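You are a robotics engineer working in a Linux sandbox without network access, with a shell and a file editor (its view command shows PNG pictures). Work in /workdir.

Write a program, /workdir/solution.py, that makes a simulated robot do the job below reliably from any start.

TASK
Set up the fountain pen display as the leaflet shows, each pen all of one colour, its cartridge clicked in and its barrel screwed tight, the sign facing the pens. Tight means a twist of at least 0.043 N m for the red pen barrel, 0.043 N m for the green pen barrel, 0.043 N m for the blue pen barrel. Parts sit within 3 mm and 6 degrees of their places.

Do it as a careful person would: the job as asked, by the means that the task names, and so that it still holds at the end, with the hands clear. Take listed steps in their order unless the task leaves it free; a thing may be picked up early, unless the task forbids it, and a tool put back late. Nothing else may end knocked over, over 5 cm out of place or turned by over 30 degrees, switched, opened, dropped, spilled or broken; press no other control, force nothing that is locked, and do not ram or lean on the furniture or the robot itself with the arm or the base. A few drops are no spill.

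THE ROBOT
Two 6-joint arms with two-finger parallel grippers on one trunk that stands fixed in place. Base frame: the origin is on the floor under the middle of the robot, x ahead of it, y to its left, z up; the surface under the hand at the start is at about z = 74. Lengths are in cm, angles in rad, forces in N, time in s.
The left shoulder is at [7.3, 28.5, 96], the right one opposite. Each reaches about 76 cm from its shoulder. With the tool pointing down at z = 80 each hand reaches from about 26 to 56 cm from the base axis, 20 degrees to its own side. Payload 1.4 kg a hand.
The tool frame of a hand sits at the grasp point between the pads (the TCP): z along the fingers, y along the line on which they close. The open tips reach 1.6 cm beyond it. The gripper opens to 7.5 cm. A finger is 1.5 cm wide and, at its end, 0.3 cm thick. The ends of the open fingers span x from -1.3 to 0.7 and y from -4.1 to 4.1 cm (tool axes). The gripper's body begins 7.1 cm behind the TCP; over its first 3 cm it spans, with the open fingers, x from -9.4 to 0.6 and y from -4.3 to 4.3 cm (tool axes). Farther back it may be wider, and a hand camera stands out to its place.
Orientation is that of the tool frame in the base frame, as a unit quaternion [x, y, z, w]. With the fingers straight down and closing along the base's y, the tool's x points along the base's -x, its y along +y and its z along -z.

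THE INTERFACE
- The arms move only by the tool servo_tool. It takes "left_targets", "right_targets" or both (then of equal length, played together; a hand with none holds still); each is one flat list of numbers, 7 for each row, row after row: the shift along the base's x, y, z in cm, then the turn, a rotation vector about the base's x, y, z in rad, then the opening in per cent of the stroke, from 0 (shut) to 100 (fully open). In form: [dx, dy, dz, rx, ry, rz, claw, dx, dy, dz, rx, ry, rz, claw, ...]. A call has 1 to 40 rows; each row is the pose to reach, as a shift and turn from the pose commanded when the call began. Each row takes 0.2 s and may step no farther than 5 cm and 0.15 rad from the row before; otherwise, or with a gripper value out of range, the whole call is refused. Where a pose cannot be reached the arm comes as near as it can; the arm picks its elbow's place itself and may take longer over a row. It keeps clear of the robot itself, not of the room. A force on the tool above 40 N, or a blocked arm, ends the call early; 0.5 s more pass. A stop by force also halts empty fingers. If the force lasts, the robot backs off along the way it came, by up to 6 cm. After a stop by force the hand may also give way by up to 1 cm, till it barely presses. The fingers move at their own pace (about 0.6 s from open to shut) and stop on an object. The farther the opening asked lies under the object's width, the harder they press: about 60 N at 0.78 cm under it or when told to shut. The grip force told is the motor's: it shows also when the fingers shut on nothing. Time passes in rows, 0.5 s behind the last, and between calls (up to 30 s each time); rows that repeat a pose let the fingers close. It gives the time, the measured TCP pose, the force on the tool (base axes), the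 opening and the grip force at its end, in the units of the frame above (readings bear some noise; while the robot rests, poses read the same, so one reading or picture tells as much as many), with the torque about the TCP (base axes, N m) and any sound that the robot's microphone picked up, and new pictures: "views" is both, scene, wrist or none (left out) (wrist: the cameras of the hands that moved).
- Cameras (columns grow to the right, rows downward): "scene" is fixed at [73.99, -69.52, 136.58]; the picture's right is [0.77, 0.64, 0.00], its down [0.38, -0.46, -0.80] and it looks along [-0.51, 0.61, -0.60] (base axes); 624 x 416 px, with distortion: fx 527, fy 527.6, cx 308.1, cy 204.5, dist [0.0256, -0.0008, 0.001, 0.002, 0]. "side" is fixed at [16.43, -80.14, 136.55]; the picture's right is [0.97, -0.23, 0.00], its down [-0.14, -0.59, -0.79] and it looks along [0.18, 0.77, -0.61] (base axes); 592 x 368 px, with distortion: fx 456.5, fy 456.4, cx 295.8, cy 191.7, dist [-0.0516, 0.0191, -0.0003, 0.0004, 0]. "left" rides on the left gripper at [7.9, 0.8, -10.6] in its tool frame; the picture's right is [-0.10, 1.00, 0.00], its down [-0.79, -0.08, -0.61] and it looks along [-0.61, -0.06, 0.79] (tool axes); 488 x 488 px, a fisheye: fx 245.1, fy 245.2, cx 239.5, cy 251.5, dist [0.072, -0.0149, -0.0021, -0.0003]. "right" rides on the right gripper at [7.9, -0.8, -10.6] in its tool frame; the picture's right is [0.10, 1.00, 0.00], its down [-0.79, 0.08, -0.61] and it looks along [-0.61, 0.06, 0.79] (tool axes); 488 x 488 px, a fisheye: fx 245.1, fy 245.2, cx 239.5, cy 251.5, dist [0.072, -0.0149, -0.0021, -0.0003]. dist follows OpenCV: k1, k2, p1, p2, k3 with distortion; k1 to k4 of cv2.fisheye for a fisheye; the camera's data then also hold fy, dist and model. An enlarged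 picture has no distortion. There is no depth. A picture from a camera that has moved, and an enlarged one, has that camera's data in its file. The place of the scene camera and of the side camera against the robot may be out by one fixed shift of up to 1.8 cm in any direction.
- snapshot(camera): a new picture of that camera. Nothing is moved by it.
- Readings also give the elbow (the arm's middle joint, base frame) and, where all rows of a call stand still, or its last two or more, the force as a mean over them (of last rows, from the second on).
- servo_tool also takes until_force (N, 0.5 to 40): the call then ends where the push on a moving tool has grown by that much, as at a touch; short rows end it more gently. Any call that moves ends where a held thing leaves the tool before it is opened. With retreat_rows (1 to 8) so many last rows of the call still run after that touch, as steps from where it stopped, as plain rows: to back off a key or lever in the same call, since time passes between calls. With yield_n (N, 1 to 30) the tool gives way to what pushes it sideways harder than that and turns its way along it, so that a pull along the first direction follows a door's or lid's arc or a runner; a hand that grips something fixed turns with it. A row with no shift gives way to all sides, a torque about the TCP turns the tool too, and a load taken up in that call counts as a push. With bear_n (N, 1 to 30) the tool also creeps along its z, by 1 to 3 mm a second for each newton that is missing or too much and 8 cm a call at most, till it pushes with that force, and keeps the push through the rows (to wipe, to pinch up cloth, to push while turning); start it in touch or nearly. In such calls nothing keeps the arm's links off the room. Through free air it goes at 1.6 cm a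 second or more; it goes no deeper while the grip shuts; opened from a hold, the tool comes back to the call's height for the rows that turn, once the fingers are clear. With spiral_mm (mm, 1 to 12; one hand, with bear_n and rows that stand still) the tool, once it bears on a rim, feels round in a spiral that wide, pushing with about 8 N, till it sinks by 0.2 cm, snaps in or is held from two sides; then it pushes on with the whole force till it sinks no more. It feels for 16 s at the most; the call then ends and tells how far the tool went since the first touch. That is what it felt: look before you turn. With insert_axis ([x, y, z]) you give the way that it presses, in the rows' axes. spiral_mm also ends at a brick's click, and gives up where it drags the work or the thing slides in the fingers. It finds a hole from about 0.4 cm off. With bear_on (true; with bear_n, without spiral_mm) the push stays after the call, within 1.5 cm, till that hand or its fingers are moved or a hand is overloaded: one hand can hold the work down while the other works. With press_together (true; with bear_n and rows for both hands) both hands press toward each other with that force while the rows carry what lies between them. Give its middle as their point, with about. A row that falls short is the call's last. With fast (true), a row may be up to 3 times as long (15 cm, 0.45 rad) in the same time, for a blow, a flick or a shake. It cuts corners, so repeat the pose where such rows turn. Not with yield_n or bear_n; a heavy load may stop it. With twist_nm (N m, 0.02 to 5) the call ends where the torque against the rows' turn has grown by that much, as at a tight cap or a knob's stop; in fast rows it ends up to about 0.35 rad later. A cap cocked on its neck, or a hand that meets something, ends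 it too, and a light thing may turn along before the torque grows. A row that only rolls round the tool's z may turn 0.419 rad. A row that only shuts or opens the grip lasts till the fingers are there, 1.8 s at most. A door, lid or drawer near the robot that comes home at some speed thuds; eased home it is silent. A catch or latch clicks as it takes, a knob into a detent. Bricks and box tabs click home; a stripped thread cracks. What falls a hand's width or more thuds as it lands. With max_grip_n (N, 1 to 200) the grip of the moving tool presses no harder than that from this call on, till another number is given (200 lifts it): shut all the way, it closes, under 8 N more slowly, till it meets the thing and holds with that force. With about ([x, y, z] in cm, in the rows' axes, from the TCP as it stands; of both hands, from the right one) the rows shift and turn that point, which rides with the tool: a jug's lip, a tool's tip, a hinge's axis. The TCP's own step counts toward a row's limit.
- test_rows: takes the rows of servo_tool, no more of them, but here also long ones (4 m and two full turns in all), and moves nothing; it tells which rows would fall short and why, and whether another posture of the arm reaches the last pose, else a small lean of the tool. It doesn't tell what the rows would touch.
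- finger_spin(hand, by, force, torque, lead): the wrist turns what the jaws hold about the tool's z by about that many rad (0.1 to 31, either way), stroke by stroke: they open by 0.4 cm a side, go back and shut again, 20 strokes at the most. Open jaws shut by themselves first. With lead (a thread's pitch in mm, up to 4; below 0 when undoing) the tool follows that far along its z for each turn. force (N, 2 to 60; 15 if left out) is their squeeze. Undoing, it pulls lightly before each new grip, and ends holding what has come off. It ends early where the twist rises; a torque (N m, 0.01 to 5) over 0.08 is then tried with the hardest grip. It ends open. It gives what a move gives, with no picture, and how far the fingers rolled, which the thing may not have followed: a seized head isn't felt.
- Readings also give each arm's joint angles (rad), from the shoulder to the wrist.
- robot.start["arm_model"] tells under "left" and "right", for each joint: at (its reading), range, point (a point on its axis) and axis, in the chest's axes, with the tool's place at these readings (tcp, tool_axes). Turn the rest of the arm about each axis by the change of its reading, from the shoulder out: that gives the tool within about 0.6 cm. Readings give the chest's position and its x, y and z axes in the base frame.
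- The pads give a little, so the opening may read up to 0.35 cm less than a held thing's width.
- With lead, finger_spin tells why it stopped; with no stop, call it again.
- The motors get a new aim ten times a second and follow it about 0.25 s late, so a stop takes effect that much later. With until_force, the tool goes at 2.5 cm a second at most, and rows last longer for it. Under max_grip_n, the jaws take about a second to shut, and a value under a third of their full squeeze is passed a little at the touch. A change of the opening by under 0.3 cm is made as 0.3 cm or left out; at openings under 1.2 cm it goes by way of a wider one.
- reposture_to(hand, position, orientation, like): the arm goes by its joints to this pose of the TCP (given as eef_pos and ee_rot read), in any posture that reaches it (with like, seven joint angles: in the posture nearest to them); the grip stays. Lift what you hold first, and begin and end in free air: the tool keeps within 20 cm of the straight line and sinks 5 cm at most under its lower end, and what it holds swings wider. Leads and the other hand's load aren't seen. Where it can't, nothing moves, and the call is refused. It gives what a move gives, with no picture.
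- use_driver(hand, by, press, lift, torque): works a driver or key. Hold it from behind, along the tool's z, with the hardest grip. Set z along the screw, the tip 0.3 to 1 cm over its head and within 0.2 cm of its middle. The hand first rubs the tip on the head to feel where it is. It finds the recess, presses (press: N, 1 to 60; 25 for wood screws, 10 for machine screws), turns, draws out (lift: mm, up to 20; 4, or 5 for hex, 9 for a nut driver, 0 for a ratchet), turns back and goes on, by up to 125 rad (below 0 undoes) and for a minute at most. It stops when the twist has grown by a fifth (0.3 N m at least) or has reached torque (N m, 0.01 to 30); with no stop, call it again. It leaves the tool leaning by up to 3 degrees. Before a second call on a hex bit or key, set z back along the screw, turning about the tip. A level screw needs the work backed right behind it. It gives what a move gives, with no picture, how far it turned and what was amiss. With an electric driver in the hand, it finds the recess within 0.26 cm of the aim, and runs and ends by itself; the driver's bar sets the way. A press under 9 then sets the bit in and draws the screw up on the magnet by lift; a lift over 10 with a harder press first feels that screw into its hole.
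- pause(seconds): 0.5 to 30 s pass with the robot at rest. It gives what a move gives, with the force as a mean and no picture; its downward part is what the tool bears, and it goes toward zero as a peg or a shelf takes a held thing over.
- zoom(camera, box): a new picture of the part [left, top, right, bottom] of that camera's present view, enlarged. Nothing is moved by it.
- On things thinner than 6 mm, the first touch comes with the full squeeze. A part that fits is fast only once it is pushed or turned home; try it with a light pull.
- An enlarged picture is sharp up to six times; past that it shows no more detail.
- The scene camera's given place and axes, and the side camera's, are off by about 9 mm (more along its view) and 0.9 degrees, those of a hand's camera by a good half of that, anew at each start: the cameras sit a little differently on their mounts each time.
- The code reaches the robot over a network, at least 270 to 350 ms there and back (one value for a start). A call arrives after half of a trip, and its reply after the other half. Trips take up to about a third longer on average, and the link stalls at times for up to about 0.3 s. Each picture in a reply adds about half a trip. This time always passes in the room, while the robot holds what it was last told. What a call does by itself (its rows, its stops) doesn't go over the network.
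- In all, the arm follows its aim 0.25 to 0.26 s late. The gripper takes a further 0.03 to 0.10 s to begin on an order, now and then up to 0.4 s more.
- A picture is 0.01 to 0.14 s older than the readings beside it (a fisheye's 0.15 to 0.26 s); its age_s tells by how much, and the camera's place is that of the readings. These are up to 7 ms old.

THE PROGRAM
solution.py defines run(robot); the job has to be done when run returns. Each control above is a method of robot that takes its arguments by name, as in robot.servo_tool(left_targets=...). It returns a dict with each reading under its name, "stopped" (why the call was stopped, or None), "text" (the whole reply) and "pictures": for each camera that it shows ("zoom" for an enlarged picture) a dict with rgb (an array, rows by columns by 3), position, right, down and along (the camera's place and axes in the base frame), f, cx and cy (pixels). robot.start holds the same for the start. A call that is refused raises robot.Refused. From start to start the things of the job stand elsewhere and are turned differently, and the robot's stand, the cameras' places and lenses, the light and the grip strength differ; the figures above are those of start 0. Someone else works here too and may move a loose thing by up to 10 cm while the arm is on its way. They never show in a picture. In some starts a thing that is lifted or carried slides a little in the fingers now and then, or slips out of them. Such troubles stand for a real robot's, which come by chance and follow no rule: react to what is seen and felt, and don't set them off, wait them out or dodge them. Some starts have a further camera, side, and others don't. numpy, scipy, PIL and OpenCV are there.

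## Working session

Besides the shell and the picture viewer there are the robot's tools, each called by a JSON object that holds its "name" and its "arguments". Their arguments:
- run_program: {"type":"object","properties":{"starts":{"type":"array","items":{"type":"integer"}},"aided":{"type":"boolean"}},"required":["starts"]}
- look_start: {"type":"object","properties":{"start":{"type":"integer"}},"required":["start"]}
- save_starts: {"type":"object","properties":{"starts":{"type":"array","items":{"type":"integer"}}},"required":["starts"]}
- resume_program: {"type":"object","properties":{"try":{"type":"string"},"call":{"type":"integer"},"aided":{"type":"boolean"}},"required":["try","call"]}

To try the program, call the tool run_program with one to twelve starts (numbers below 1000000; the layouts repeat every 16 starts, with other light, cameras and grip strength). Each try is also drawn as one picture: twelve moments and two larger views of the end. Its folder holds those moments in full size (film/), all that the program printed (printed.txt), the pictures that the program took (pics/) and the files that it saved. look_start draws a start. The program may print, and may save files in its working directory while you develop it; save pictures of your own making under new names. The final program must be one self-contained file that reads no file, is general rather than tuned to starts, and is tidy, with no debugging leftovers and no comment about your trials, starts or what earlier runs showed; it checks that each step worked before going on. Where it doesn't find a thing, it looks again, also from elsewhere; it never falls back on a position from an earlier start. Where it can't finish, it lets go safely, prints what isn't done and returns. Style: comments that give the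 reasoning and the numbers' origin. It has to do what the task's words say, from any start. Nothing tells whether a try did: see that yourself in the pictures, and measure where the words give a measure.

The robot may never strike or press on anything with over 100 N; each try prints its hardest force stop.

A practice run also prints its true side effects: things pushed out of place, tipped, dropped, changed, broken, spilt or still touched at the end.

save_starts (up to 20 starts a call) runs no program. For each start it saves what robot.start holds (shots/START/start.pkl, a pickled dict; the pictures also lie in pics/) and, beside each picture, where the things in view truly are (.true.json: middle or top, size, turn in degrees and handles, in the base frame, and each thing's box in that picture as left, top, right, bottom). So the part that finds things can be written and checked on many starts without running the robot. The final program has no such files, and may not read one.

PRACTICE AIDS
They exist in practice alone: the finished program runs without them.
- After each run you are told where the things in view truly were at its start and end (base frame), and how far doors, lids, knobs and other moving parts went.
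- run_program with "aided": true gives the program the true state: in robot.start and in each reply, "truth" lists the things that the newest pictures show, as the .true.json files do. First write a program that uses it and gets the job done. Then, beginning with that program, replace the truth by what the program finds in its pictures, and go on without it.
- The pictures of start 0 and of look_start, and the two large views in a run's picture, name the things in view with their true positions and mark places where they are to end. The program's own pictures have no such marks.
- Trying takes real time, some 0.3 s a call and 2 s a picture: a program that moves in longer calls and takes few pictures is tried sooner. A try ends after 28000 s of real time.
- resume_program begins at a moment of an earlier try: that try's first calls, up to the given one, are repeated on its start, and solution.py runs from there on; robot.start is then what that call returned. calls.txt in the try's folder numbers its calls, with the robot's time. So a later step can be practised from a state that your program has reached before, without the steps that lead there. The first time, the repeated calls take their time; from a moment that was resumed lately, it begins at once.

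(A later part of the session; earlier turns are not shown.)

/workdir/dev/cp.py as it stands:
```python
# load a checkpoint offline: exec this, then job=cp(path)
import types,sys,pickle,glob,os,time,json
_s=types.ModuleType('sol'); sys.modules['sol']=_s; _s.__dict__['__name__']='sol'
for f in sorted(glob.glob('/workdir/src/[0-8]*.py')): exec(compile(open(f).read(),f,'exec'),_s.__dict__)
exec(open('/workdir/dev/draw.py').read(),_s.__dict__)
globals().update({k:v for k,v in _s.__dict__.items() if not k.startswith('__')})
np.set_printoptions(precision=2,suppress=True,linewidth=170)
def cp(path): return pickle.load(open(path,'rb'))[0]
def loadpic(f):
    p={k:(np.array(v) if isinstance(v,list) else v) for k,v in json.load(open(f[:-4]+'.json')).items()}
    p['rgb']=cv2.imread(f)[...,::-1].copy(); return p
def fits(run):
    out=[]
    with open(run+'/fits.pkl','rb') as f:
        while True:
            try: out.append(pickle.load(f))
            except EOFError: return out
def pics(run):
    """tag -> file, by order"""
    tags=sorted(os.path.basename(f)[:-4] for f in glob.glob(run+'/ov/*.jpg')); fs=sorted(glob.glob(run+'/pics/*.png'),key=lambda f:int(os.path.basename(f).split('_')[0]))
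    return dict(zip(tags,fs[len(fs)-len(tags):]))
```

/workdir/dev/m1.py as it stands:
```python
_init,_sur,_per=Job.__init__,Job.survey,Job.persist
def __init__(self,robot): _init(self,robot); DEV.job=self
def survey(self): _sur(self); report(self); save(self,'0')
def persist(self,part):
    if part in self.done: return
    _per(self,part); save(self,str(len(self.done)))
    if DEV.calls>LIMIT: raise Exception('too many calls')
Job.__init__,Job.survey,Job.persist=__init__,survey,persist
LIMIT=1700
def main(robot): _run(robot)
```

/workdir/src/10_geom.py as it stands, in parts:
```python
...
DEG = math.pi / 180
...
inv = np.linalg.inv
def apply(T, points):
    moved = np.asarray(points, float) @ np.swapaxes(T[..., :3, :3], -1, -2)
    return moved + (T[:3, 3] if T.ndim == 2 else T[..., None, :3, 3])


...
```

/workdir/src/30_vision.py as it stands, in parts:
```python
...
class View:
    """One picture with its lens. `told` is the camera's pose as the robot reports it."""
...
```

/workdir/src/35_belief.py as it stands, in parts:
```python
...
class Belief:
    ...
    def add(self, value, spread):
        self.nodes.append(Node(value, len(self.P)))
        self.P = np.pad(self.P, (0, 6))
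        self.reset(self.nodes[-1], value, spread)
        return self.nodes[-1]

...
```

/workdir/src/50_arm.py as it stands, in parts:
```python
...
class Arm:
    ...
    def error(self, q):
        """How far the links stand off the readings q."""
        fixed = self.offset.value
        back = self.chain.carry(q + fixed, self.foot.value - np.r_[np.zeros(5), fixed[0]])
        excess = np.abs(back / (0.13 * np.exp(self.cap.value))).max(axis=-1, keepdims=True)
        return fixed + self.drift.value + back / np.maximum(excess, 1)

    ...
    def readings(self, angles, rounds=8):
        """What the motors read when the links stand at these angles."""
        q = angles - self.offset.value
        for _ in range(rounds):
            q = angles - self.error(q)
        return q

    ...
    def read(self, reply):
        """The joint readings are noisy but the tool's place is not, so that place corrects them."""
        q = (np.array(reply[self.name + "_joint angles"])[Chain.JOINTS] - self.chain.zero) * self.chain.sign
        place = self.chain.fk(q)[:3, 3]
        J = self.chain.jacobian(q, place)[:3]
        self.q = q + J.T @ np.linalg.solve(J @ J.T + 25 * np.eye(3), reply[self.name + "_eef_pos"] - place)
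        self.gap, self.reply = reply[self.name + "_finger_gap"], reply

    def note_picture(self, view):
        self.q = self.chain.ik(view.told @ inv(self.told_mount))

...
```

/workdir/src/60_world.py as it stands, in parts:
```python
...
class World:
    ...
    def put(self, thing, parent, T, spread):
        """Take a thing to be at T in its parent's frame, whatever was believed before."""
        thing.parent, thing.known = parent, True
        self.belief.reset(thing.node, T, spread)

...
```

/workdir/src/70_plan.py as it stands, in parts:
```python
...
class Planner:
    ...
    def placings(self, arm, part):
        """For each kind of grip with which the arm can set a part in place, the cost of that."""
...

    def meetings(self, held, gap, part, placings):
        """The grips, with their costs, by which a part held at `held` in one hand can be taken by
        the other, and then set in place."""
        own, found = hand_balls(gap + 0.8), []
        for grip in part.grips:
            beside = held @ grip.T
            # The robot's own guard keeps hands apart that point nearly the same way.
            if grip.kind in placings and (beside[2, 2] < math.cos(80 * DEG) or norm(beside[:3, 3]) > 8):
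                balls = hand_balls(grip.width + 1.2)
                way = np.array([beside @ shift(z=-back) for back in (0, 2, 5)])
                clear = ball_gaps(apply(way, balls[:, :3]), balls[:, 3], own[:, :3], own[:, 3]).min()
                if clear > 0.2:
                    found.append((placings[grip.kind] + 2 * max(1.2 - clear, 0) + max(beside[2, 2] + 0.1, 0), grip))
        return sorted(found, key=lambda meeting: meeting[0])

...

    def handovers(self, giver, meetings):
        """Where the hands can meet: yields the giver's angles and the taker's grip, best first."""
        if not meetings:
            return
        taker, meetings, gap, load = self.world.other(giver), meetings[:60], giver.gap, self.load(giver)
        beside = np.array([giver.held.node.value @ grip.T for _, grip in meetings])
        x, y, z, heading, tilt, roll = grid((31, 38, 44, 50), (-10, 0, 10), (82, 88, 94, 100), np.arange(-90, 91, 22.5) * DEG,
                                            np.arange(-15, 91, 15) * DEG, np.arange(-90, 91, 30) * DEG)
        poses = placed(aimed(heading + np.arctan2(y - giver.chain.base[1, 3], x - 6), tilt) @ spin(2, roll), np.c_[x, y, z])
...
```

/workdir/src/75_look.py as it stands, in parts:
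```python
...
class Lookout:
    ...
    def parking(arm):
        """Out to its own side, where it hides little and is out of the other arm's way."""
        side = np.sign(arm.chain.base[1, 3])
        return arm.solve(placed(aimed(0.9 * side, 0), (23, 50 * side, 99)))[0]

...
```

View /workdir/dev/a.png

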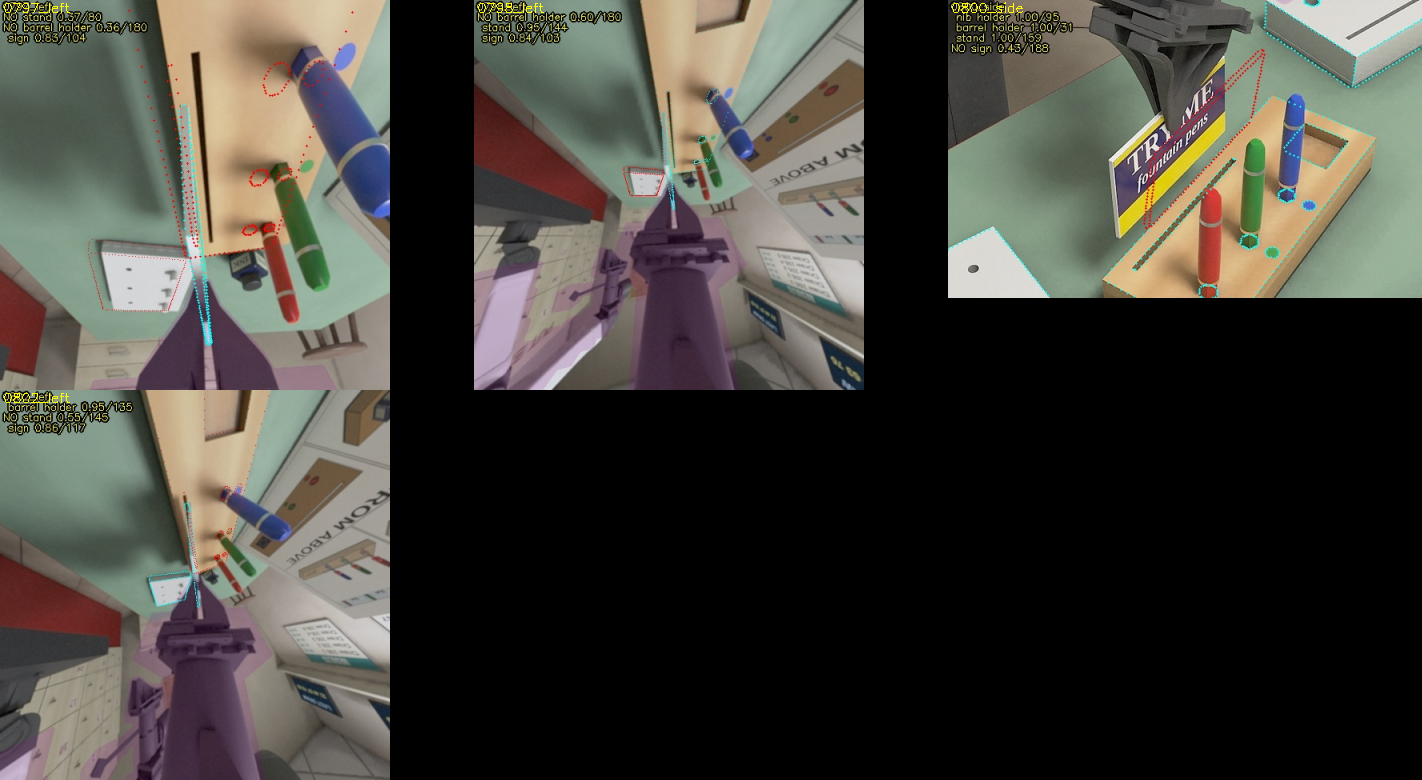

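```bash
cd /workdir && n=$(grep -n '> set_in left sign' runs/030_start100/log.txt | head -1 | cut -d: -f1); sed -n "$((n-4)),$((n+24))p" runs/030_start100/log.txt | sed 's/  */ /g' | cut -c1-130; grep ' = left\| = right' runs/030_start100/log.txt | sed 's/  */ /g'; cat > dev/t3.py <<'EOF'
exec(open('/workdir/dev/cp.py').read())
run='/workdir/runs/030_start100'
job=cp(run+'/cp_8.pkl'); w=job.world; P=pics(run); a=w.arms[0]
print(a.chain.low,a.chain.high)
for tag in('0795_left','0797_left','0802_left'):
    a.note_picture(View(loadpic(P[tag]))); print(tag,a.q,a.error(a.q)/DEG)
for t,n,T,ag,cam,par in fits(run):
    if n=='sign' and par=='left': print(t,(a.mount.value@T)[:3].ravel())
EOF
python dev/t3.py | head -12; sed -n 30,88p src/20_kin.py
```

```text
 793 1525 left grip (0, 50) -> gap 0.30 force 55.9
 794 1528 left 11 rows at [45.2 27.5 88.3] miss mm [-3.4 1.6 -6.5] q [ 2 10 13 -4 -1 2]
 795 1528 left sees nib holder 0.99/170 su 1.7 d [ 1.3 -0. 0.5] r [-0.2 0. -0. ]
 795 1528 left sees sign 0.82/104 su 1.0 d [-0.4 0.8 1.1] r [ 0.6 0.3 -0. ]
 795 1528 > set_in left sign
 796 1536 left 28 rows at [51. -5.4 88.1] miss mm [2. 1.1 6.8] q [ -3 -52 79 -54 -21 5]
 797 1536 left MISSES stand 0.37/80
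 797 1536 left MISSES barrel holder 0.36/180
 797 1536 left sees sign 0.83/104 su 0.9 d [-0.4 0. -0.2] r [-0. -0.1 -0.1]
 798 1536 left MISSES barrel holder 0.60/180
 798 1536 left sees stand 0.95/144 su 2.8 d [13.1 -3.3 -5.1] r [-0.2 -0. 1.3]
 798 1536 left sees sign 0.84/103 su 2.4 d [-0.2 0. -0. ] r [ 0. 0. -0.]
 799 1536 scene sees barrel holder 0.95/143 su 0.7 d [ 0. 0. -0.] r [ 0. -0. -0.]
 799 1536 scene sees stand 1.00/107 su 2.4 d [10.9 -4.1 4.5] r [ 0. 0. -1.2]
 799 1536 scene sees sign 0.71/48 su 2.3 d [-2.5 4.7 -0.9] r [8.4 3.1 0. ]
 800 1536 side sees nib holder 1.00/95 su 1.0 d [-0. -0. -0.] r [ 0. -0. 0.]
 800 1536 side sees barrel holder 1.00/31 su 1.2 d [-0. -0. -0.] r [-0. -0. 0.]
 800 1536 side sees stand 1.00/159 su 1.2 d [-0.1 -0.1 0.1] r [ 0. 0. -0.]
 800 1536 side MISSES sign 0.43/188
 800 1536 > slide_in left sign
 800 1536 > close_in left [0. 0. 1.5] 0.12
 801 1542 left 9 rows at [49. -7. 86.2] miss mm [-0.1 -3.4 4.3] q [ -5 -15 19 -24 -3 -1]
 802 1542 left sees barrel holder 0.95/135 su 1.7 d [1.3 3. 0.2] r [ 0.2 -0.3 -0. ]
 802 1542 left MISSES stand 0.55/145
 802 1542 left sees sign 0.86/117 su 2.5 d [-7.9 7.4 7.7] r [-4.7 17.5 -3.4]
 802 1542 TROUBLE the stand is not where it was
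 802 1542 > recover sign 1
 802 1542 > free_hands sign
 802 1542 > back_off left
 43 78 = left offsets [ 2.25 0.78 0.15 5.24 1.26 -0.73] sd [0.64 0.5 0.71 0.73 0.24 0.21] foot [ 1.97 0.09 -0.11 0.52 -5.7 8.1 ] cap 0.152 sd 0.15
 43 78 = right offsets [-0.13 1.51 -0.23 -2.48 0.52 3.05] sd [1.92 0.58 0.67 0.69 0.25 0.23] foot [ -1.28 -0.43 0.57 -1.01 -15.93 2.37] cap 0.130 sd 0.17
 926 1745 = left offsets [ 2.74 0.42 0.05 5.81 1.51 -1.08] sd [1.04 0.26 0.48 0.56 0.17 0.16] foot [ 2.29 0.3 -0.37 4.49 -8.19 14.88] cap 0.157 sd 0.22
 926 1745 = right offsets [-0.11 1.61 -0.28 -2.3 0.68 3.18] sd [1. 0.32 0.36 0.31 0.14 0.14] foot [ -0.85 -0.3 0.53 1.71 -18.05 9.86] cap 0.150 sd 0.23
[-3.02 -1.54  0.03 -1.54 -1.54 -2.06] [2.58 2.06 3.05 1.54 1.54 2.06]
0795_left [-0.21  0.52  1.54  1.14 -0.53 -1.71] [ 1.65  4.78 -6.37  6.92  0.95  0.34]
0797_left [-0.66  0.96  0.8   0.82  0.28  0.65] [ 2.23  5.8  -9.39 10.    1.48  0.58]
0802_left [-0.8   0.83  1.16  0.53 -0.02  0.65] [ 2.5   4.15 -5.98  7.81  1.74  1.03]
0795_left [ 0.87 -0.01 -0.49  3.03  0.   -1.    0.01 -0.06 -0.49 -0.01 -0.87  6.29]
0797_left [ 0.87 -0.   -0.49  3.04  0.   -1.    0.01 -0.1  -0.49 -0.01 -0.87  6.27]
0798_left [ 0.87 -0.   -0.49  3.04  0.   -1.    0.01 -0.11 -0.49 -0.01 -0.87  6.27]
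0799_scene [ -0.16   0.03   0.99 -45.71   0.11   0.99  -0.01  -6.24  -0.98   0.11  -0.17  65.95]
0802_left [ 0.99  0.01 -0.16  2.48  0.02 -1.    0.08 -0.77 -0.16 -0.08 -0.98  6.53]
0846_left [ 0.93  0.04 -0.37  2.76  0.05 -1.    0.01 -0.44 -0.37 -0.03 -0.93  6.72]
        self.tool = np.array(model["tool_axes"]) @ (np.array(model["tcp"]) - wrist)
        self.links = [np.eye(4), shift(x=self.out), shift(z=self.upper),
                      shift(self.fore * math.sin(self.bend), 0, self.fore * math.cos(self.bend)),
                      shift(z=self.neck), np.eye(4)]

    def frames(self, q):
        """The pose of each joint, and last that of the tool."""
        q, T, out = np.asarray(q, float), self.base, []
        for k, (link, axis) in enumerate(zip(self.links, self.AXES)):
            T = T @ link @ spin(axis, q[..., k])
            out.append(T)
        return out + [T @ shift(*self.tool)]

    def fk(self, q):
        return self.frames(q)[-1]

    def ik(self, T):
        """The angles (elbow up) for tool poses. Out of reach, the elbow is given as straight."""
        T = inv(self.base) @ T
        wrist = T[..., :3, 3] - T[..., :3, :3] @ self.tool
        yaw = np.arctan2(wrist[..., 1], wrist[..., 0])
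        M = spin(2, -yaw) @ T
        side = -np.arcsin(np.clip(M[..., 1, 2], -1, 1))
        pitch = np.arctan2(M[..., 0, 2], M[..., 2, 2]) % (2 * math.pi)
        roll = np.arctan2(M[..., 1, 0], M[..., 1, 1])
        r = np.hypot(wrist[..., 0], wrist[..., 1]) - self.out - self.neck * np.sin(pitch)
        z = wrist[..., 2] - self.neck * np.cos(pitch)
        cosine = (r * r + z * z - self.upper ** 2 - self.fore ** 2) / (2 * self.upper * self.fore)
        fold = np.arccos(np.clip(cosine, -1, 1))
        shoulder = np.arctan2(r, z) - np.arctan2(self.fore * np.sin(fold), self.upper + self.fore * np.cos(fold))
        elbow = fold - self.bend
        return np.stack([yaw, shoulder, elbow, pitch - shoulder - elbow, side, roll], -1)

    def room(self, q):
        """The least distance from a limit, in rad. A straight elbow is one too: near it the arm
        has no control along its length."""
        return np.minimum(np.minimum(q - self.low, self.high - q).min(axis=-1), 0.5 * (q[..., 2] + self.bend) - 0.12)

    def carry(self, q, step):
        """The change of the angles that moves the hand as a small step of the arm's foot would."""
        yaw, shoulder, elbow, wrist, side, _ = np.moveaxis(q, -1, 0)
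        (up_r, up_z), (fore_r, fore_z), (neck_r, neck_z), (across, ahead) = (
            (np.sin(a), np.cos(a)) for a in (shoulder, shoulder + elbow + self.bend, shoulder + elbow + wrist, yaw))
        r = self.out + self.upper * up_r + self.fore * fore_r + self.neck * neck_r
        z = self.upper * up_z + self.fore * fore_z + self.neck * neck_z
        (out, aside), (tip, nod) = ((x * ahead + y * across, y * ahead - x * across) for x, y in (step[:2], step[3:5]))
        slew = (aside - tip * z) / np.maximum(r, 5)
        roll = (tip * neck_r - slew * neck_z) / np.maximum(np.cos(side), 0.2)
        pitch = nod + roll * np.sin(side)
        dr, dz = out + nod * z - self.neck * neck_z * pitch, step[2] - nod * r + self.neck * neck_r * pitch
        lever = np.maximum(np.sin(elbow + self.bend), 0.05)
        upper, fore = (dr * fore_r + dz * fore_z) / (self.upper * lever), -(dr * up_r + dz * up_z) / (self.fore * lever)
        return np.stack([slew + step[5], upper, fore - upper, pitch - fore, tip * neck_z + slew * neck_r, roll], -1)

    def jacobian(self, q, point):
        """Motion of a point that rides on the tool (cm), and the tool's turn, for each joint."""
        frames = self.frames(q)
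        axes = np.array([T[:3, axis] for T, axis in zip(frames, self.AXES)])
        return np.vstack([np.cross(axes, point - np.array([T[:3, 3] for T in frames[:6]])).T, axes.T])
```

```bash
cd /workdir && cat > dev/t3.py <<'EOF'
exec(open('/workdir/dev/cp.py').read())
run='/workdir/runs/030_start102'
job=cp(run+'/cp_8.pkl'); w=job.world; pl=job.planner; s=w.sign
def nm(g):
    k=g.kind; T=k[0].T; tilt=math.degrees(math.atan2(-T[2,0],-T[2,2])); return 'x%.1f t%.0f k%d'%(apply(T,(0,0,1.6))[0],tilt,k[1])
for a in w.arms: a.q=a.readings(job.parking(a))
L,R=w.arms
picks=pl.picks(L,s); print([(nm(g),round(float(c),1),round(g.span,2)) for c,g,o in picks][:12],len(picks))
PL={a:pl.placings(a,s) for a in w.arms}
seen=set()
for c,g,o in picks:
    if g.kind in seen: continue
    seen.add(g.kind)
    w.put(s,L,inv(g.T),np.eye(6)*1e-6); L.held=s; L.gap=0.32
    m=pl.meetings(s.node.value,0.32,s,PL[R]); t=time.time()
    h=list(itertools.islice(pl.handovers(L,m),200))
    print(nm(g),'%.1f'%c,g.kind in PL[L],'meetings',[(nm(x),round(float(c),1)) for c,x in m[:5]],len(m),'handovers',len(h),h and nm(h[0][1]),'%.1fs'%(time.time()-t))
EOF
python dev/t3.py;  n=$(grep -n 'TROUBLE' runs/030_start104/log.txt | head -1 | cut -d: -f1); grep -n 'barrel holder' runs/030_start104/log.txt | sed 's/  */ /g' | awk '/MISSES|search|recognise|=/ || $9>2.5' | cut -c1-120 | head -20; dev/F 030_start104 $((n-8)) $n
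```

```text
[('x-2.7 t38 k0', 3.2, 0.85), ('x0.3 t38 k0', 3.2, 0.85), ('x0.3 t45 k0', 3.2, 0.85), ('x0.2 t59 k0', 3.3, 0.65), ('x-2.6 t30 k0', 3.4, 0.85), ('x0.3 t52 k0', 3.4, 0.65), ('x-2.7 t45 k0', 3.5, 0.85), ('x-2.7 t52 k0', 3.5, 0.65), ('x-2.8 t59 k0', 3.5, 0.65), ('x0.3 t52 k0', 3.6, 0.85), ('x3.3 t45 k0', 3.6, 0.85), ('x-5.1 t30 k0', 3.6, 0.85)] 85
x-2.7 t38 k0 3.2 False meetings [] 0 handovers 0 [] 0.0s
x0.3 t38 k0 3.2 False meetings [] 0 handovers 0 [] 0.0s
x0.3 t45 k0 3.2 False meetings [] 0 handovers 0 [] 0.0s
x0.2 t59 k0 3.3 False meetings [] 0 handovers 0 [] 0.0s
x-2.6 t30 k0 3.4 False meetings [] 0 handovers 0 [] 0.0s
x0.3 t52 k0 3.4 False meetings [] 0 handovers 0 [] 0.0s
x-2.7 t45 k0 3.5 False meetings [] 0 handovers 0 [] 0.0s
x-2.7 t52 k0 3.5 False meetings [] 0 handovers 0 [] 0.0s
x-2.8 t59 k0 3.5 False meetings [] 0 handovers 0 [] 0.0s
x3.3 t45 k0 3.6 False meetings [] 0 handovers 0 [] 0.0s
x-5.1 t30 k0 3.6 False meetings [] 0 handovers 0 [] 0.0s
x2.8 t-15 k1 3.7 False meetings [] 0 handovers 0 [] 0.0s
x3.2 t59 k0 3.7 False meetings [] 0 handovers 0 [] 0.0s
x-5.2 t38 k0 3.7 False meetings [] 0 handovers 0 [] 0.0s
x3.3 t52 k0 3.8 False meetings [] 0 handovers 0 [] 0.0s
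x-0.2 t-15 k1 3.9 False meetings [] 0 handovers 0 [] 0.0s
x-5.2 t52 k0 4.0 False meetings [] 0 handovers 0 [] 0.0s
x3.3 t38 k0 4.0 False meetings [] 0 handovers 0 [] 0.0s
x-5.2 t45 k0 4.0 False meetings [] 0 handovers 0 [] 0.0s
x5.3 t-15 k1 4.0 False meetings [] 0 handovers 0 [] 0.0s
x0.4 t30 k0 4.1 False meetings [] 0 handovers 0 [] 0.0s
x-5.3 t59 k0 4.2 False meetings [('x-5.4 t-0 k1', 5.0)] 1 handovers 0 [] 0.1s
x-2.7 t20 k0 4.2 False meetings [] 0 handovers 0 [] 0.0s
x0.3 t20 k0 4.3 False meetings [] 0 handovers 0 [] 0.0s
x3.4 t30 k0 4.4 False meetings [] 0 handovers 0 [] 0.0s
x5.8 t52 k0 4.4 False meetings [] 0 handovers 0 [] 0.0s
x5.6 t-0 k1 4.5 False meetings [] 0 handovers 0 [] 0.0s
x-5.2 t20 k0 4.5 False meetings [] 0 handovers 0 [] 0.0s
x-5.2 t68 k0 4.5 False meetings [('x-5.4 t-0 k1', 3.7)] 1 handovers 0 [] 0.1s
x5.7 t59 k0 4.6 False meetings [] 0 handovers 0 [] 0.0s
x5.8 t45 k0 4.7 False meetings [] 0 handovers 0 [] 0.0s
x-5.3 t10 k0 4.9 False meetings [] 0 handovers 0 [] 0.0s
x-2.8 t10 k0 5.0 False meetings [] 0 handovers 0 [] 0.0s
x3.1 t-0 k1 5.1 False meetings [] 0 handovers 0 [] 0.0s
x5.8 t38 k0 5.2 False meetings [] 0 handovers 0 [] 0.0s
x5.9 t30 k0 5.6 False meetings [] 0 handovers 0 [] 0.0s
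x5.7 t10 k1 5.8 False meetings [] 0 handovers 0 [] 0.0s
x-3.2 t-15 k1 5.9 False meetings [] 0 handovers 0 [] 0.0s
x-5.7 t-30 k1 6.5 False meetings [] 0 handovers 0 [] 0.0s
x0.1 t-0 k1 6.6 False meetings [] 0 handovers 0 [] 0.0s
x-5.3 t78 k0 6.9 False meetings [('x-2.9 t-0 k1', 1.8), ('x-5.4 t-0 k1', 3.6)] 2 handovers 17 x-2.9 t-0 k1 0.1s
x3.2 t10 k1 7.8 False meetings [] 0 handovers 0 [] 0.0s
x3.3 t20 k0 8.4 False meetings [] 0 handovers 0 [] 0.0s
x-5.7 t-15 k1 8.7 False meetings [] 0 handovers 0 [] 0.0s
6: 5 8 search scene barrel holder none
7: 6 8 search scene barrel holder none
10: 10 8 side sees barrel holder 0.96/309 su 0.8 d [ 0. -10.2 -8.6] r [-0.2 -0.1 0. ]
17: 13 8 scene sees barrel holder 0.90/204 su 0.8 d [ 0.6 0.2 -0. ] r [-0. 0. -0.]
24: 15 21 left sees barrel holder 1.00/70 su 1.0 d [ 0.1 -0.1 0.2] r [-0. 0. 0.]
25: 16 21 left sees barrel holder 0.93/17 su 0.8 d [0. 0. 0.1] r [-0. 0. 0.]
44: 24 39 left sees barrel holder 0.87/198 su 1.7 d [ 0. -0.8 0. ] r [0.1 0.1 0. ]
58: 31 57 > recognise right <sol.View object at 0x7f440d1e7bb0> barrel holder
59: 31 57 right sees barrel holder 0.89/210 su 1.1 d [ 1.7 -3.5 -2.3] r [-0.2 0.4 -0.1]
61: 32 57 right sees barrel holder 0.85/210 su 1.1 d [0.9 0.4 1.2] r [-0. 0.1 0.1]
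64: 34 66 > recognise right <sol.View object at 0x7f440d1e4690> barrel holder
65: 34 66 right sees barrel holder 1.00/137 su 2.3 d [ 3.7 -2.7 -2. ] r [-0.1 -0.7 -0.1]
67: 35 66 right sees barrel holder 1.00/137 su 3.2 d [0.2 0.4 0. ] r [ 0. -0. 0.]
72: 37 70 right sees barrel holder 1.00/77 su 1.2 d [0.6 0.3 0.3] r [-0.1 -0. -0.1]
84: 44 78 = barrel holder [ 38.62 -25.02 75.99] yaw -106.1 lean 0.0 None
91: 44 78 = red cartridge [ 34.29 -29.18 76.89] yaw -106.1 lean 0.0 barrel holder
92: 44 78 = green cartridge [ 37.18 -19.19 76.89] yaw -106.1 lean 0.0 barrel holder
93: 44 78 = blue cartridge [ 35.73 -24.18 76.89] yaw -106.1 lean 0.0 barrel holder
94: 44 78 = red barrel [ 41.5 -25.85 80.19] yaw -106.1 lean 0.0 barrel holder
95: 44 78 = green barrel [ 42.94 -20.85 80.19] yaw -106.1 lean 0.0 barrel holder
 699 1438 left sees barrel holder 1.00/41 d [0.1 -0.1 0.1] r [0 0 0]
 699 1438 left sees sign 0.92/88 d [-0.1 -0.6 0.2] r [0.1 0.8 -0]
 700 1438 right MISSES nib holder 0.59/127
 700 1438 right sees sign 0.90/157 d [1.4 3.1 5.6] r [-0.3 1.4 -0]
 700 1438 > close_in right [-0.07 -1.6 0.07] 0.15
 701 1442 right 10 rows at [36.4 0.4 83.4] miss mm [-7.2 1.4 -7.6]
 702 1442 right MISSES nib holder 0.40/146
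 702 1442 right sees sign 0.87/95 d [0.6 -4.8 9.5] r [-0.2 6.4 -0.6]
 702 1442 TROUBLE the right arm cannot reach along its way
```

```bash
cd /workdir; ls; wc -l src/*.py; cat build.sh; ls runs | tail -30
```

```text
build.sh
dev
pics
runs
shots
solution.py
src
start0
   150 src/10_geom.py
    88 src/20_kin.py
   313 src/30_vision.py
    85 src/35_belief.py
   155 src/38_hand.py
   399 src/40_things.py
   240 src/50_arm.py
   298 src/60_world.py
   296 src/70_plan.py
   231 src/75_look.py
   351 src/80_skills.py
   171 src/85_job.py
  2777 total
#!/bin/bash
# ./build.sh            -> final program;  ./build.sh dev/m1.py -> with hooks and that main
cd /workdir; cat src/*.py > solution.py
[ -n "$1" ] && cat dev/hooks.py $1 >> solution.py
python -c "import ast;ast.parse(open('solution.py').read())" && wc -l solution.py
027_start24
027_start25
027_start26
027_start48
028_start18
028_start22
028_start23
028_start27
028_start29
028_start30
029_start33
029_start34
029_start35
029_start38
029_start39
029_start41
029_start44
029_start47
030_start100
030_start101
030_start102
030_start103
030_start104
030_start105
030_start106
030_start107
030_start109
030_start111
030_start96
030_start98
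```

```bash
cd /workdir; cat src/60_world.py
```

```text
# ----------------------------------------------------------------------------------------------
# The world as the robot believes it to be, and looking at it.
# ----------------------------------------------------------------------------------------------


def table_hull(shades):
    """Where the table is in a view from above. It is convex: outside the hull of its colour is floor."""
    green = cv2.erode((shades == SHADES.index("table")).astype(np.uint8), np.ones((5, 5)))
    _, labels, stats, _ = cv2.connectedComponentsWithStats(green)
    if len(stats) < 2:
        return green
    large = 1 + np.flatnonzero(stats[1:, 4] > 0.08 * stats[1:, 4].max())
    hull = cv2.convexHull(cv2.findNonZero(np.isin(labels, large).astype(np.uint8)))
    return cv2.fillConvexPoly(np.zeros_like(green), hull, 1)


class FixedCamera:
    def __init__(self, robot, name, belief):
        self.name, self.lens = name, View(robot.start["pictures"][name])
        self.mount = belief.add(self.lens.told, variances(1.2, 1.2, 1.7, 0.014, 0.014, 0.014))

    def camera(self):
        return self.mount.value

    def camera_nodes(self):
        return [self.mount]


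class World:
    AREA = (14, 84, -62, 62)  # the part of the table that the arms can get at: x and y, from and to

    def __init__(self, robot):
        self.robot, self.belief = robot, Belief()
        self.arms = [Arm(robot, side, self.belief) for side in ("left", "right")]
        self.fixed = [FixedCamera(robot, name, self.belief) for name in ("scene", "side")
                      if name in robot.start["pictures"]]
        self.stand, self.leaflet = Stand("stand"), Leaflet("leaflet")
        self.nib_holder, self.barrel_holder = NibHolder("nib holder"), BarrelHolder("barrel holder")
        self.sign, self.bottle = Sign("sign"), Bottle("bottle")
        self.nibs, self.cartridges, self.barrels = ({c: kind(c) for c in COLOURS} for kind in (Nib, Cartridge, Barrel))
        self.things = [self.stand, self.nib_holder, self.barrel_holder, self.leaflet, self.sign, self.bottle,
                       *self.nibs.values(), *self.cartridges.values(), *self.barrels.values()]
        for thing in self.things:
            thing.node = self.belief.add(HERE, np.eye(6))
        self.sign.base = self.bottle.base = self.stand
        for colour, nib in self.nibs.items():
            nib.base, nib.seat = self.stand, shift(*Stand.SOCKETS[colour], -Nib.clear)
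            self.cartridges[colour].base = self.barrels[colour].base = nib
        self.table_colour = {}
        for eye in self.arms + self.fixed:
            self.prepare(eye, eye.lens)
            self.table_colour[eye] = self.sample_table(eye, eye.lens)
        top = np.max([table_hull(self.from_above(eye, eye.lens, 0, 0.5)[2]) for eye in self.fixed], axis=0)
        self.edge_map = 0.5 * cv2.distanceTransform(np.pad(top[1:-1, 1:-1], 1), cv2.DIST_L2, 3)

    def inland(self, x, y):
        """How far places lie inside the table's edge."""
        rows, columns = self.edge_map.shape
        return self.edge_map[np.clip(2 * (y - self.AREA[2]), 0, rows - 1).astype(int),
                             np.clip(2 * (x - self.AREA[0]), 0, columns - 1).astype(int)]

    def other(self, arm):
        return self.arms[1 - self.arms.index(arm)]

    def blocks(self):
        return [block for block in (self.stand, self.nib_holder, self.barrel_holder) if block.known]

    def known(self, but=()):
        return [thing for thing in self.things if thing.known and thing not in but]

    def put(self, thing, parent, T, spread):
        """Take a thing to be at T in its parent's frame, whatever was believed before."""
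        thing.parent, thing.known = parent, True
        self.belief.reset(thing.node, T, spread)

    def attach(self, thing, parent):
        """From now on a thing moves with this parent (None for the table)."""
        if parent is None:
            self.belief.restate(thing.node, thing.pose, thing.nodes())
        else:
            self.belief.restate(thing.node, lambda: inv(parent.pose()) @ thing.pose(), thing.nodes() + parent.nodes())
        thing.parent = parent

    def turn_round(self, thing):
        self.belief.restate(thing.node, lambda: thing.node.value @ thing.reversed, [thing.node])

    def sample_table(self, eye, view):
        """The table's colour in a camera: the median of what is greenish where the table must be."""
        grid = np.array([(x, y, TABLE) for x in range(30, 64, 2) for y in range(-44, 45, 2)])
        uv = view.pixels(apply(inv(eye.camera()), grid))
        rgb = view.sample(uv[view.shows(uv)])
        greenish = rgb[(rgb[:, 1] > 1.12 * rgb[:, 0]) & (rgb[:, 1] > rgb[:, 2])]
        return np.median(greenish if len(greenish) > 20 else rgb, axis=0)

    def prepare(self, eye, view, holder=None):
        """Mark what the robot hides in a picture. The hand that holds what is looked at may well
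        be behind it, and is left to cover()."""
        into = inv(eye.camera())
        view.hidden[:] = 0
        for arm in self.arms:
            hand, limbs = arm.hulls()
            doubt = math.sqrt(np.trace(self.belief.predict(
                lambda: inv(eye.camera()) @ arm.pose(), eye.camera_nodes() + arm.nodes())[1][:3, :3]))
            if arm is eye or arm is not holder:
                view.hide([apply(into, corners) for corners in hand], 0.05 + min(doubt, 1.0))
            if arm is not eye:
                view.hide([apply(into, corners) for corners in limbs], min(doubt, 1.0))

    def picture(self, eye, points=None, margin=1.0):
        """A new picture, enlarged to show these points if any are given."""
        if points is None:
            view = View(self.robot.snapshot(camera=eye.name)["pictures"][eye.name])
        else:
            P, size = apply(inv(eye.camera()), points), eye.lens.size
            uv = np.clip(eye.lens.pixels(P), 0, size)
            span = np.ptp(uv, axis=0) + 2 * margin * eye.lens.f / np.linalg.norm(P, axis=1).mean()
            half = size * np.clip((span / size).max(), 1 / 6, 0.7) / 2
            middle = np.clip((uv.min(axis=0) + uv.max(axis=0)) / 2, half, size - half)
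            box = [int(v) for v in np.r_[middle - half, middle + half]]
            view = View(self.robot.zoom(camera=eye.name, box=box)["pictures"]["zoom"])
        if eye in self.arms:
            eye.note_picture(view)
        return view

    def cover(self, thing, T):
        """A test of which points of a thing at T the other things hide."""
        boxes = [(inv(T) @ B, low, high) for other in self.known([thing]) for B, low, high in other.placed_boxes()
                 if other is not thing.parent or isinstance(thing, Part)]
        if thing.known and thing.parent in self.arms:
            boxes += [(inv(thing.node.value), hull.min(axis=0), hull.max(axis=0)) for hull in hand_hulls(thing.parent.gap)]
        return lambda points, eye: Boxes(boxes).hide(points, eye, 0.04) if boxes else np.zeros(len(points), bool)

    def expect(self, eye, thing):
        """A thing's pose in a camera's frame, and its covariance."""
        T, spread = self.belief.predict(lambda: inv(eye.camera()) @ thing.pose(), eye.camera_nodes() + thing.nodes())
        return T, spread + Belief.FLOOR

    def learn(self, eye, thing, fit):
        self.belief.update(lambda: inv(eye.camera()) @ thing.pose(), eye.camera_nodes() + thing.nodes(), fit)

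    def fit(self, eye, view, thing, widen):
        """Fit a thing where it is expected; with `widen`, also nearby in case it has shifted."""
        (T, spread), cover = self.expect(eye, thing), self.cover(thing, thing.pose())
        fit = fit_outline(view, thing.outline, T, spread, hidden=cover)
        if widen and fit.seen >= 14 and fit.agree < 0.8:
            if isinstance(thing, Rod) and not isinstance(thing.parent, Thing):
                # From afar, one end of a rod looks much like the other.
                self.turn_round(thing)
                other = fit_outline(view, thing.outline, *self.expect(eye, thing), hidden=self.cover(thing, thing.pose()))
                if other.seen >= 0.6 * fit.seen and other.agree > max(fit.agree + 0.2, 0.75):
                    return other
                self.turn_round(thing)
            play = thing.play(0.5)
            wider = max((fit_outline(view, thing.outline, T, spread + play, guess, 0.35, cover)
                         for guess in likely_poses(view, thing.outline, T, spread + play, cover)), key=lambda f: f.score)
            if wider.seen >= 14 and wider.agree > max(fit.agree + 0.12, 0.66):
                self.belief.loosen(thing.node, play)
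                return wider
        return fit

    def observe(self, eye, view, thing, least=0.6, widen=True):
        """Learn from a picture where a thing is. True if it is seen, False if it should show and
        does not, None if too little of it could show."""
        self.prepare(eye, view, thing.parent)
        fit = self.fit(eye, view, thing, widen)
        if fit.seen < 14:
            return None
        # Past the fingers that hold it by its end, a hand's own camera misjudges a nib unit's turn.
        if (isinstance(thing, Nib) and fit.agree > 0.5 and thing.parent is not self.stand
                and not (thing.parent is eye and thing.held_by_end())):
            cover = self.cover(thing, thing.pose())
            roll = thing.roll_in(view, fit.T, cover)
            if roll is not None:
                self.belief.loosen(thing.node, variances(0, 0, 0, 0, 0, roll / 2))
                self.learn(eye, thing, Fit(fit.T, np.eye(6)[5:] / 0.02, np.array([roll / 0.02])))
                fit = fit_outline(view, thing.outline, *self.expect(eye, thing), fit.T @ spin(2, roll), hidden=cover)
        if fit.agree < least:
            return False
        self.learn(eye, thing, fit)
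        return True

    def touch(self, part, height):
        """Learn that a part rests this high over its seat."""
        def read():
            return inv(part.place()) @ part.pose()
        T = read()
        self.belief.update(read, part.nodes() + part.base.nodes(),
                           Fit(T, np.eye(6)[2:3] / 0.06, np.array([(height - T[2, 3]) / 0.06])))

    def see_fingers(self, arm, view):
        """The fingers in the hand's own picture tell how its camera is mounted."""
        def read():
            return inv(arm.mount.value)
        T, spread = self.belief.predict(read, [arm.mount])
        view.hidden[:] = 0
        edges = finger_edges(arm.gap)
        fit = fit_outline(view, lambda eye: edges, T, spread + Belief.FLOOR)
        if fit.agree > 0.6:
            self.belief.update(read, [arm.mount], fit)
        return fit

    def from_above(self, eye, view, height, grain):
        """A grid over the table at some height, and the shade that the picture shows at each point."""
        x0, x1, y0, y1 = self.AREA
        x, y = np.meshgrid(np.arange(x0, x1, grain), np.arange(y0, y1, grain))
        uv = view.pixels(apply(inv(eye.camera()), np.stack([x, y, np.full(x.shape, TABLE + height)], -1)))
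        return x, y, view.shades(uv, self.table_colour[eye])

    def candidates(self, eye, view, thing, count, block=None):
        """The likeliest places and turns of a thing on the table, or on a block, from its patches."""
        self.prepare(eye, view)
        view.hide([apply(inv(eye.camera()) @ T, box_corners(low, high)) for other in self.known([thing, block])
                   for T, low, high in other.placed_boxes()], 0.1)
        x, y, shades = self.from_above(eye, view, top_of(block) - TABLE + thing.plane, thing.grain)
        self.prepare(eye, view)
        if block is None:
            unseen = cv2.dilate(table_hull(shades), np.ones((5, 5))) == 0
        else:
            unseen = Boxes(block.placed_boxes()).distance(np.stack([x, y, np.full(x.shape, top_of(block))], -1)) > 2
        unseen |= shades == SHADES.index("unseen")
        layers = {shade: np.where(unseen, 0.7 if shade == "table" else 0.2, shades == SHADES.index(shade))
                  .astype(np.float32) for shade, _, _ in thing.patches}
        size = math.ceil(1.2 * np.abs([area for _, _, area in thing.patches]).max() / thing.grain) + 3
        u, v = np.meshgrid(*[np.arange(-size, size + 1) * thing.grain] * 2)
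        best, best_yaw = np.full(x.shape, -9, np.float32), np.zeros(x.shape)
        for yaw in thing.yaws:
            a, b = u * math.cos(yaw) + v * math.sin(yaw), v * math.cos(yaw) - u * math.sin(yaw)
            kernels = dict.fromkeys(layers, 0.0)
            for shade, weight, (a0, a1, b0, b1) in thing.patches:
                inside = (a >= a0) & (a <= a1) & (b >= b0) & (b <= b1)
                kernels[shade] = kernels[shade] + weight * inside / inside.sum()
            score = sum(cv2.filter2D(layers[shade], -1, kernel.astype(np.float32)) for shade, kernel in kernels.items())
            best_yaw[score > best] = yaw
            best = np.maximum(best, score)
        found = []
        while len(found) < count and best.max() > 0.33:
            k = np.unravel_index(best.argmax(), best.shape)
            found.append((x[k], y[k], best_yaw[k], float(best[k])))
            best[np.hypot(x - x[k], y - y[k]) < 0.45 * size * thing.grain] = -9
        return found

    def marked(self, eye, view, thing, T):
        """The share of a thing's visible marks that have their shade, when it is at T in the camera's frame."""
        if not thing.marks:
            return 1.0
        shades = view.shades(view.pixels(apply(T, [point for point, _ in thing.marks])), self.table_colour[eye])
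        hits = [SHADES[k] in allowed for k, (_, allowed) in zip(shades, thing.marks) if SHADES[k] != "unseen"]
        return float(np.mean(hits)) if hits else 0.0

    def search(self, eye, view, thing, least, block=None):
        """Look for a thing anywhere on the table, or on a block. Its best fit, or None."""
        camera = self.belief.predict(eye.camera, eye.camera_nodes())[1]
        into, places, best = inv(eye.camera()), self.candidates(eye, view, thing, 3, block), Fit(HERE)

        def resting(place, turned, aside=(0, 0)):
            return shift(*aside, top_of(block) - TABLE) @ thing.resting(*place[:2], place[2] + turned)

        def better(T, reach):
            spread = thing.doubt(T, 2.0, 0.2) + carried(into @ T, camera) + Belief.FLOOR
            fit = fit_outline(view, thing.outline, into @ T, spread, None, reach, self.cover(thing, T))
            good = fit.agree > least and fit.score > best.score and self.marked(eye, view, thing, fit.T) >= 0.5
            return fit if good else best

        # The patches place a thing only roughly, so the fit starts from several sides of that,
        # and then from where the outline already lies well.
        for k in range(7):
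            aside = (k > 0) * thing.reach * np.array([math.cos(2.1 * k + k // 4), math.sin(2.1 * k + k // 4)])
            for place, turned in itertools.product(places, thing.turns):
                if best.agree < 0.9 and (k == 0 or place[3] > 0.6 * places[0][3]):
                    best = better(resting(place, turned, aside), thing.reach)
        for place, turned in itertools.product(places[:1], thing.turns):
            if best.agree < 0.85:
                T = resting(place, turned)
                for guess in likely_poses(view, thing.outline, into @ T, thing.doubt(T, thing.reach, 0.15), self.cover(thing, T)):
                    best = better(eye.camera() @ guess, 0.35)
        if best.count and math.pi in thing.turns:
            best = better(eye.camera() @ best.T @ thing.reversed, thing.reach / 2)
        return best if best.count > 20 else None

    def surprise(self, eye, thing, fit):
        return self.belief.surprise(lambda: inv(eye.camera()) @ thing.pose(), eye.camera_nodes() + thing.nodes(), fit)

    def locate(self, eye, view, thing, block=None):
        """Search for a thing and take it to be where it is found, unless that is inside another."""
        fit = self.search(eye, view, thing, thing.sure, block)
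        if fit is None:
            return False
        T, (_, low, high) = shift(z=top_of(block) - TABLE) @ thing.settled(eye.camera() @ fit.T), thing.boxes[0]
        others = [box for other in self.known([thing]) if other.block() is not thing for box in other.placed_boxes()]
        if others and Boxes(others).distance(apply(T, np.add(low, high) / 2)) < np.subtract(high, low).min() / 2 - 1:
            return False
        self.put(thing, None, T, thing.doubt(T, 10, 0.5))
        self.learn(eye, thing, fit)
        if block is not None:
            self.attach(thing, block)
        return True
```

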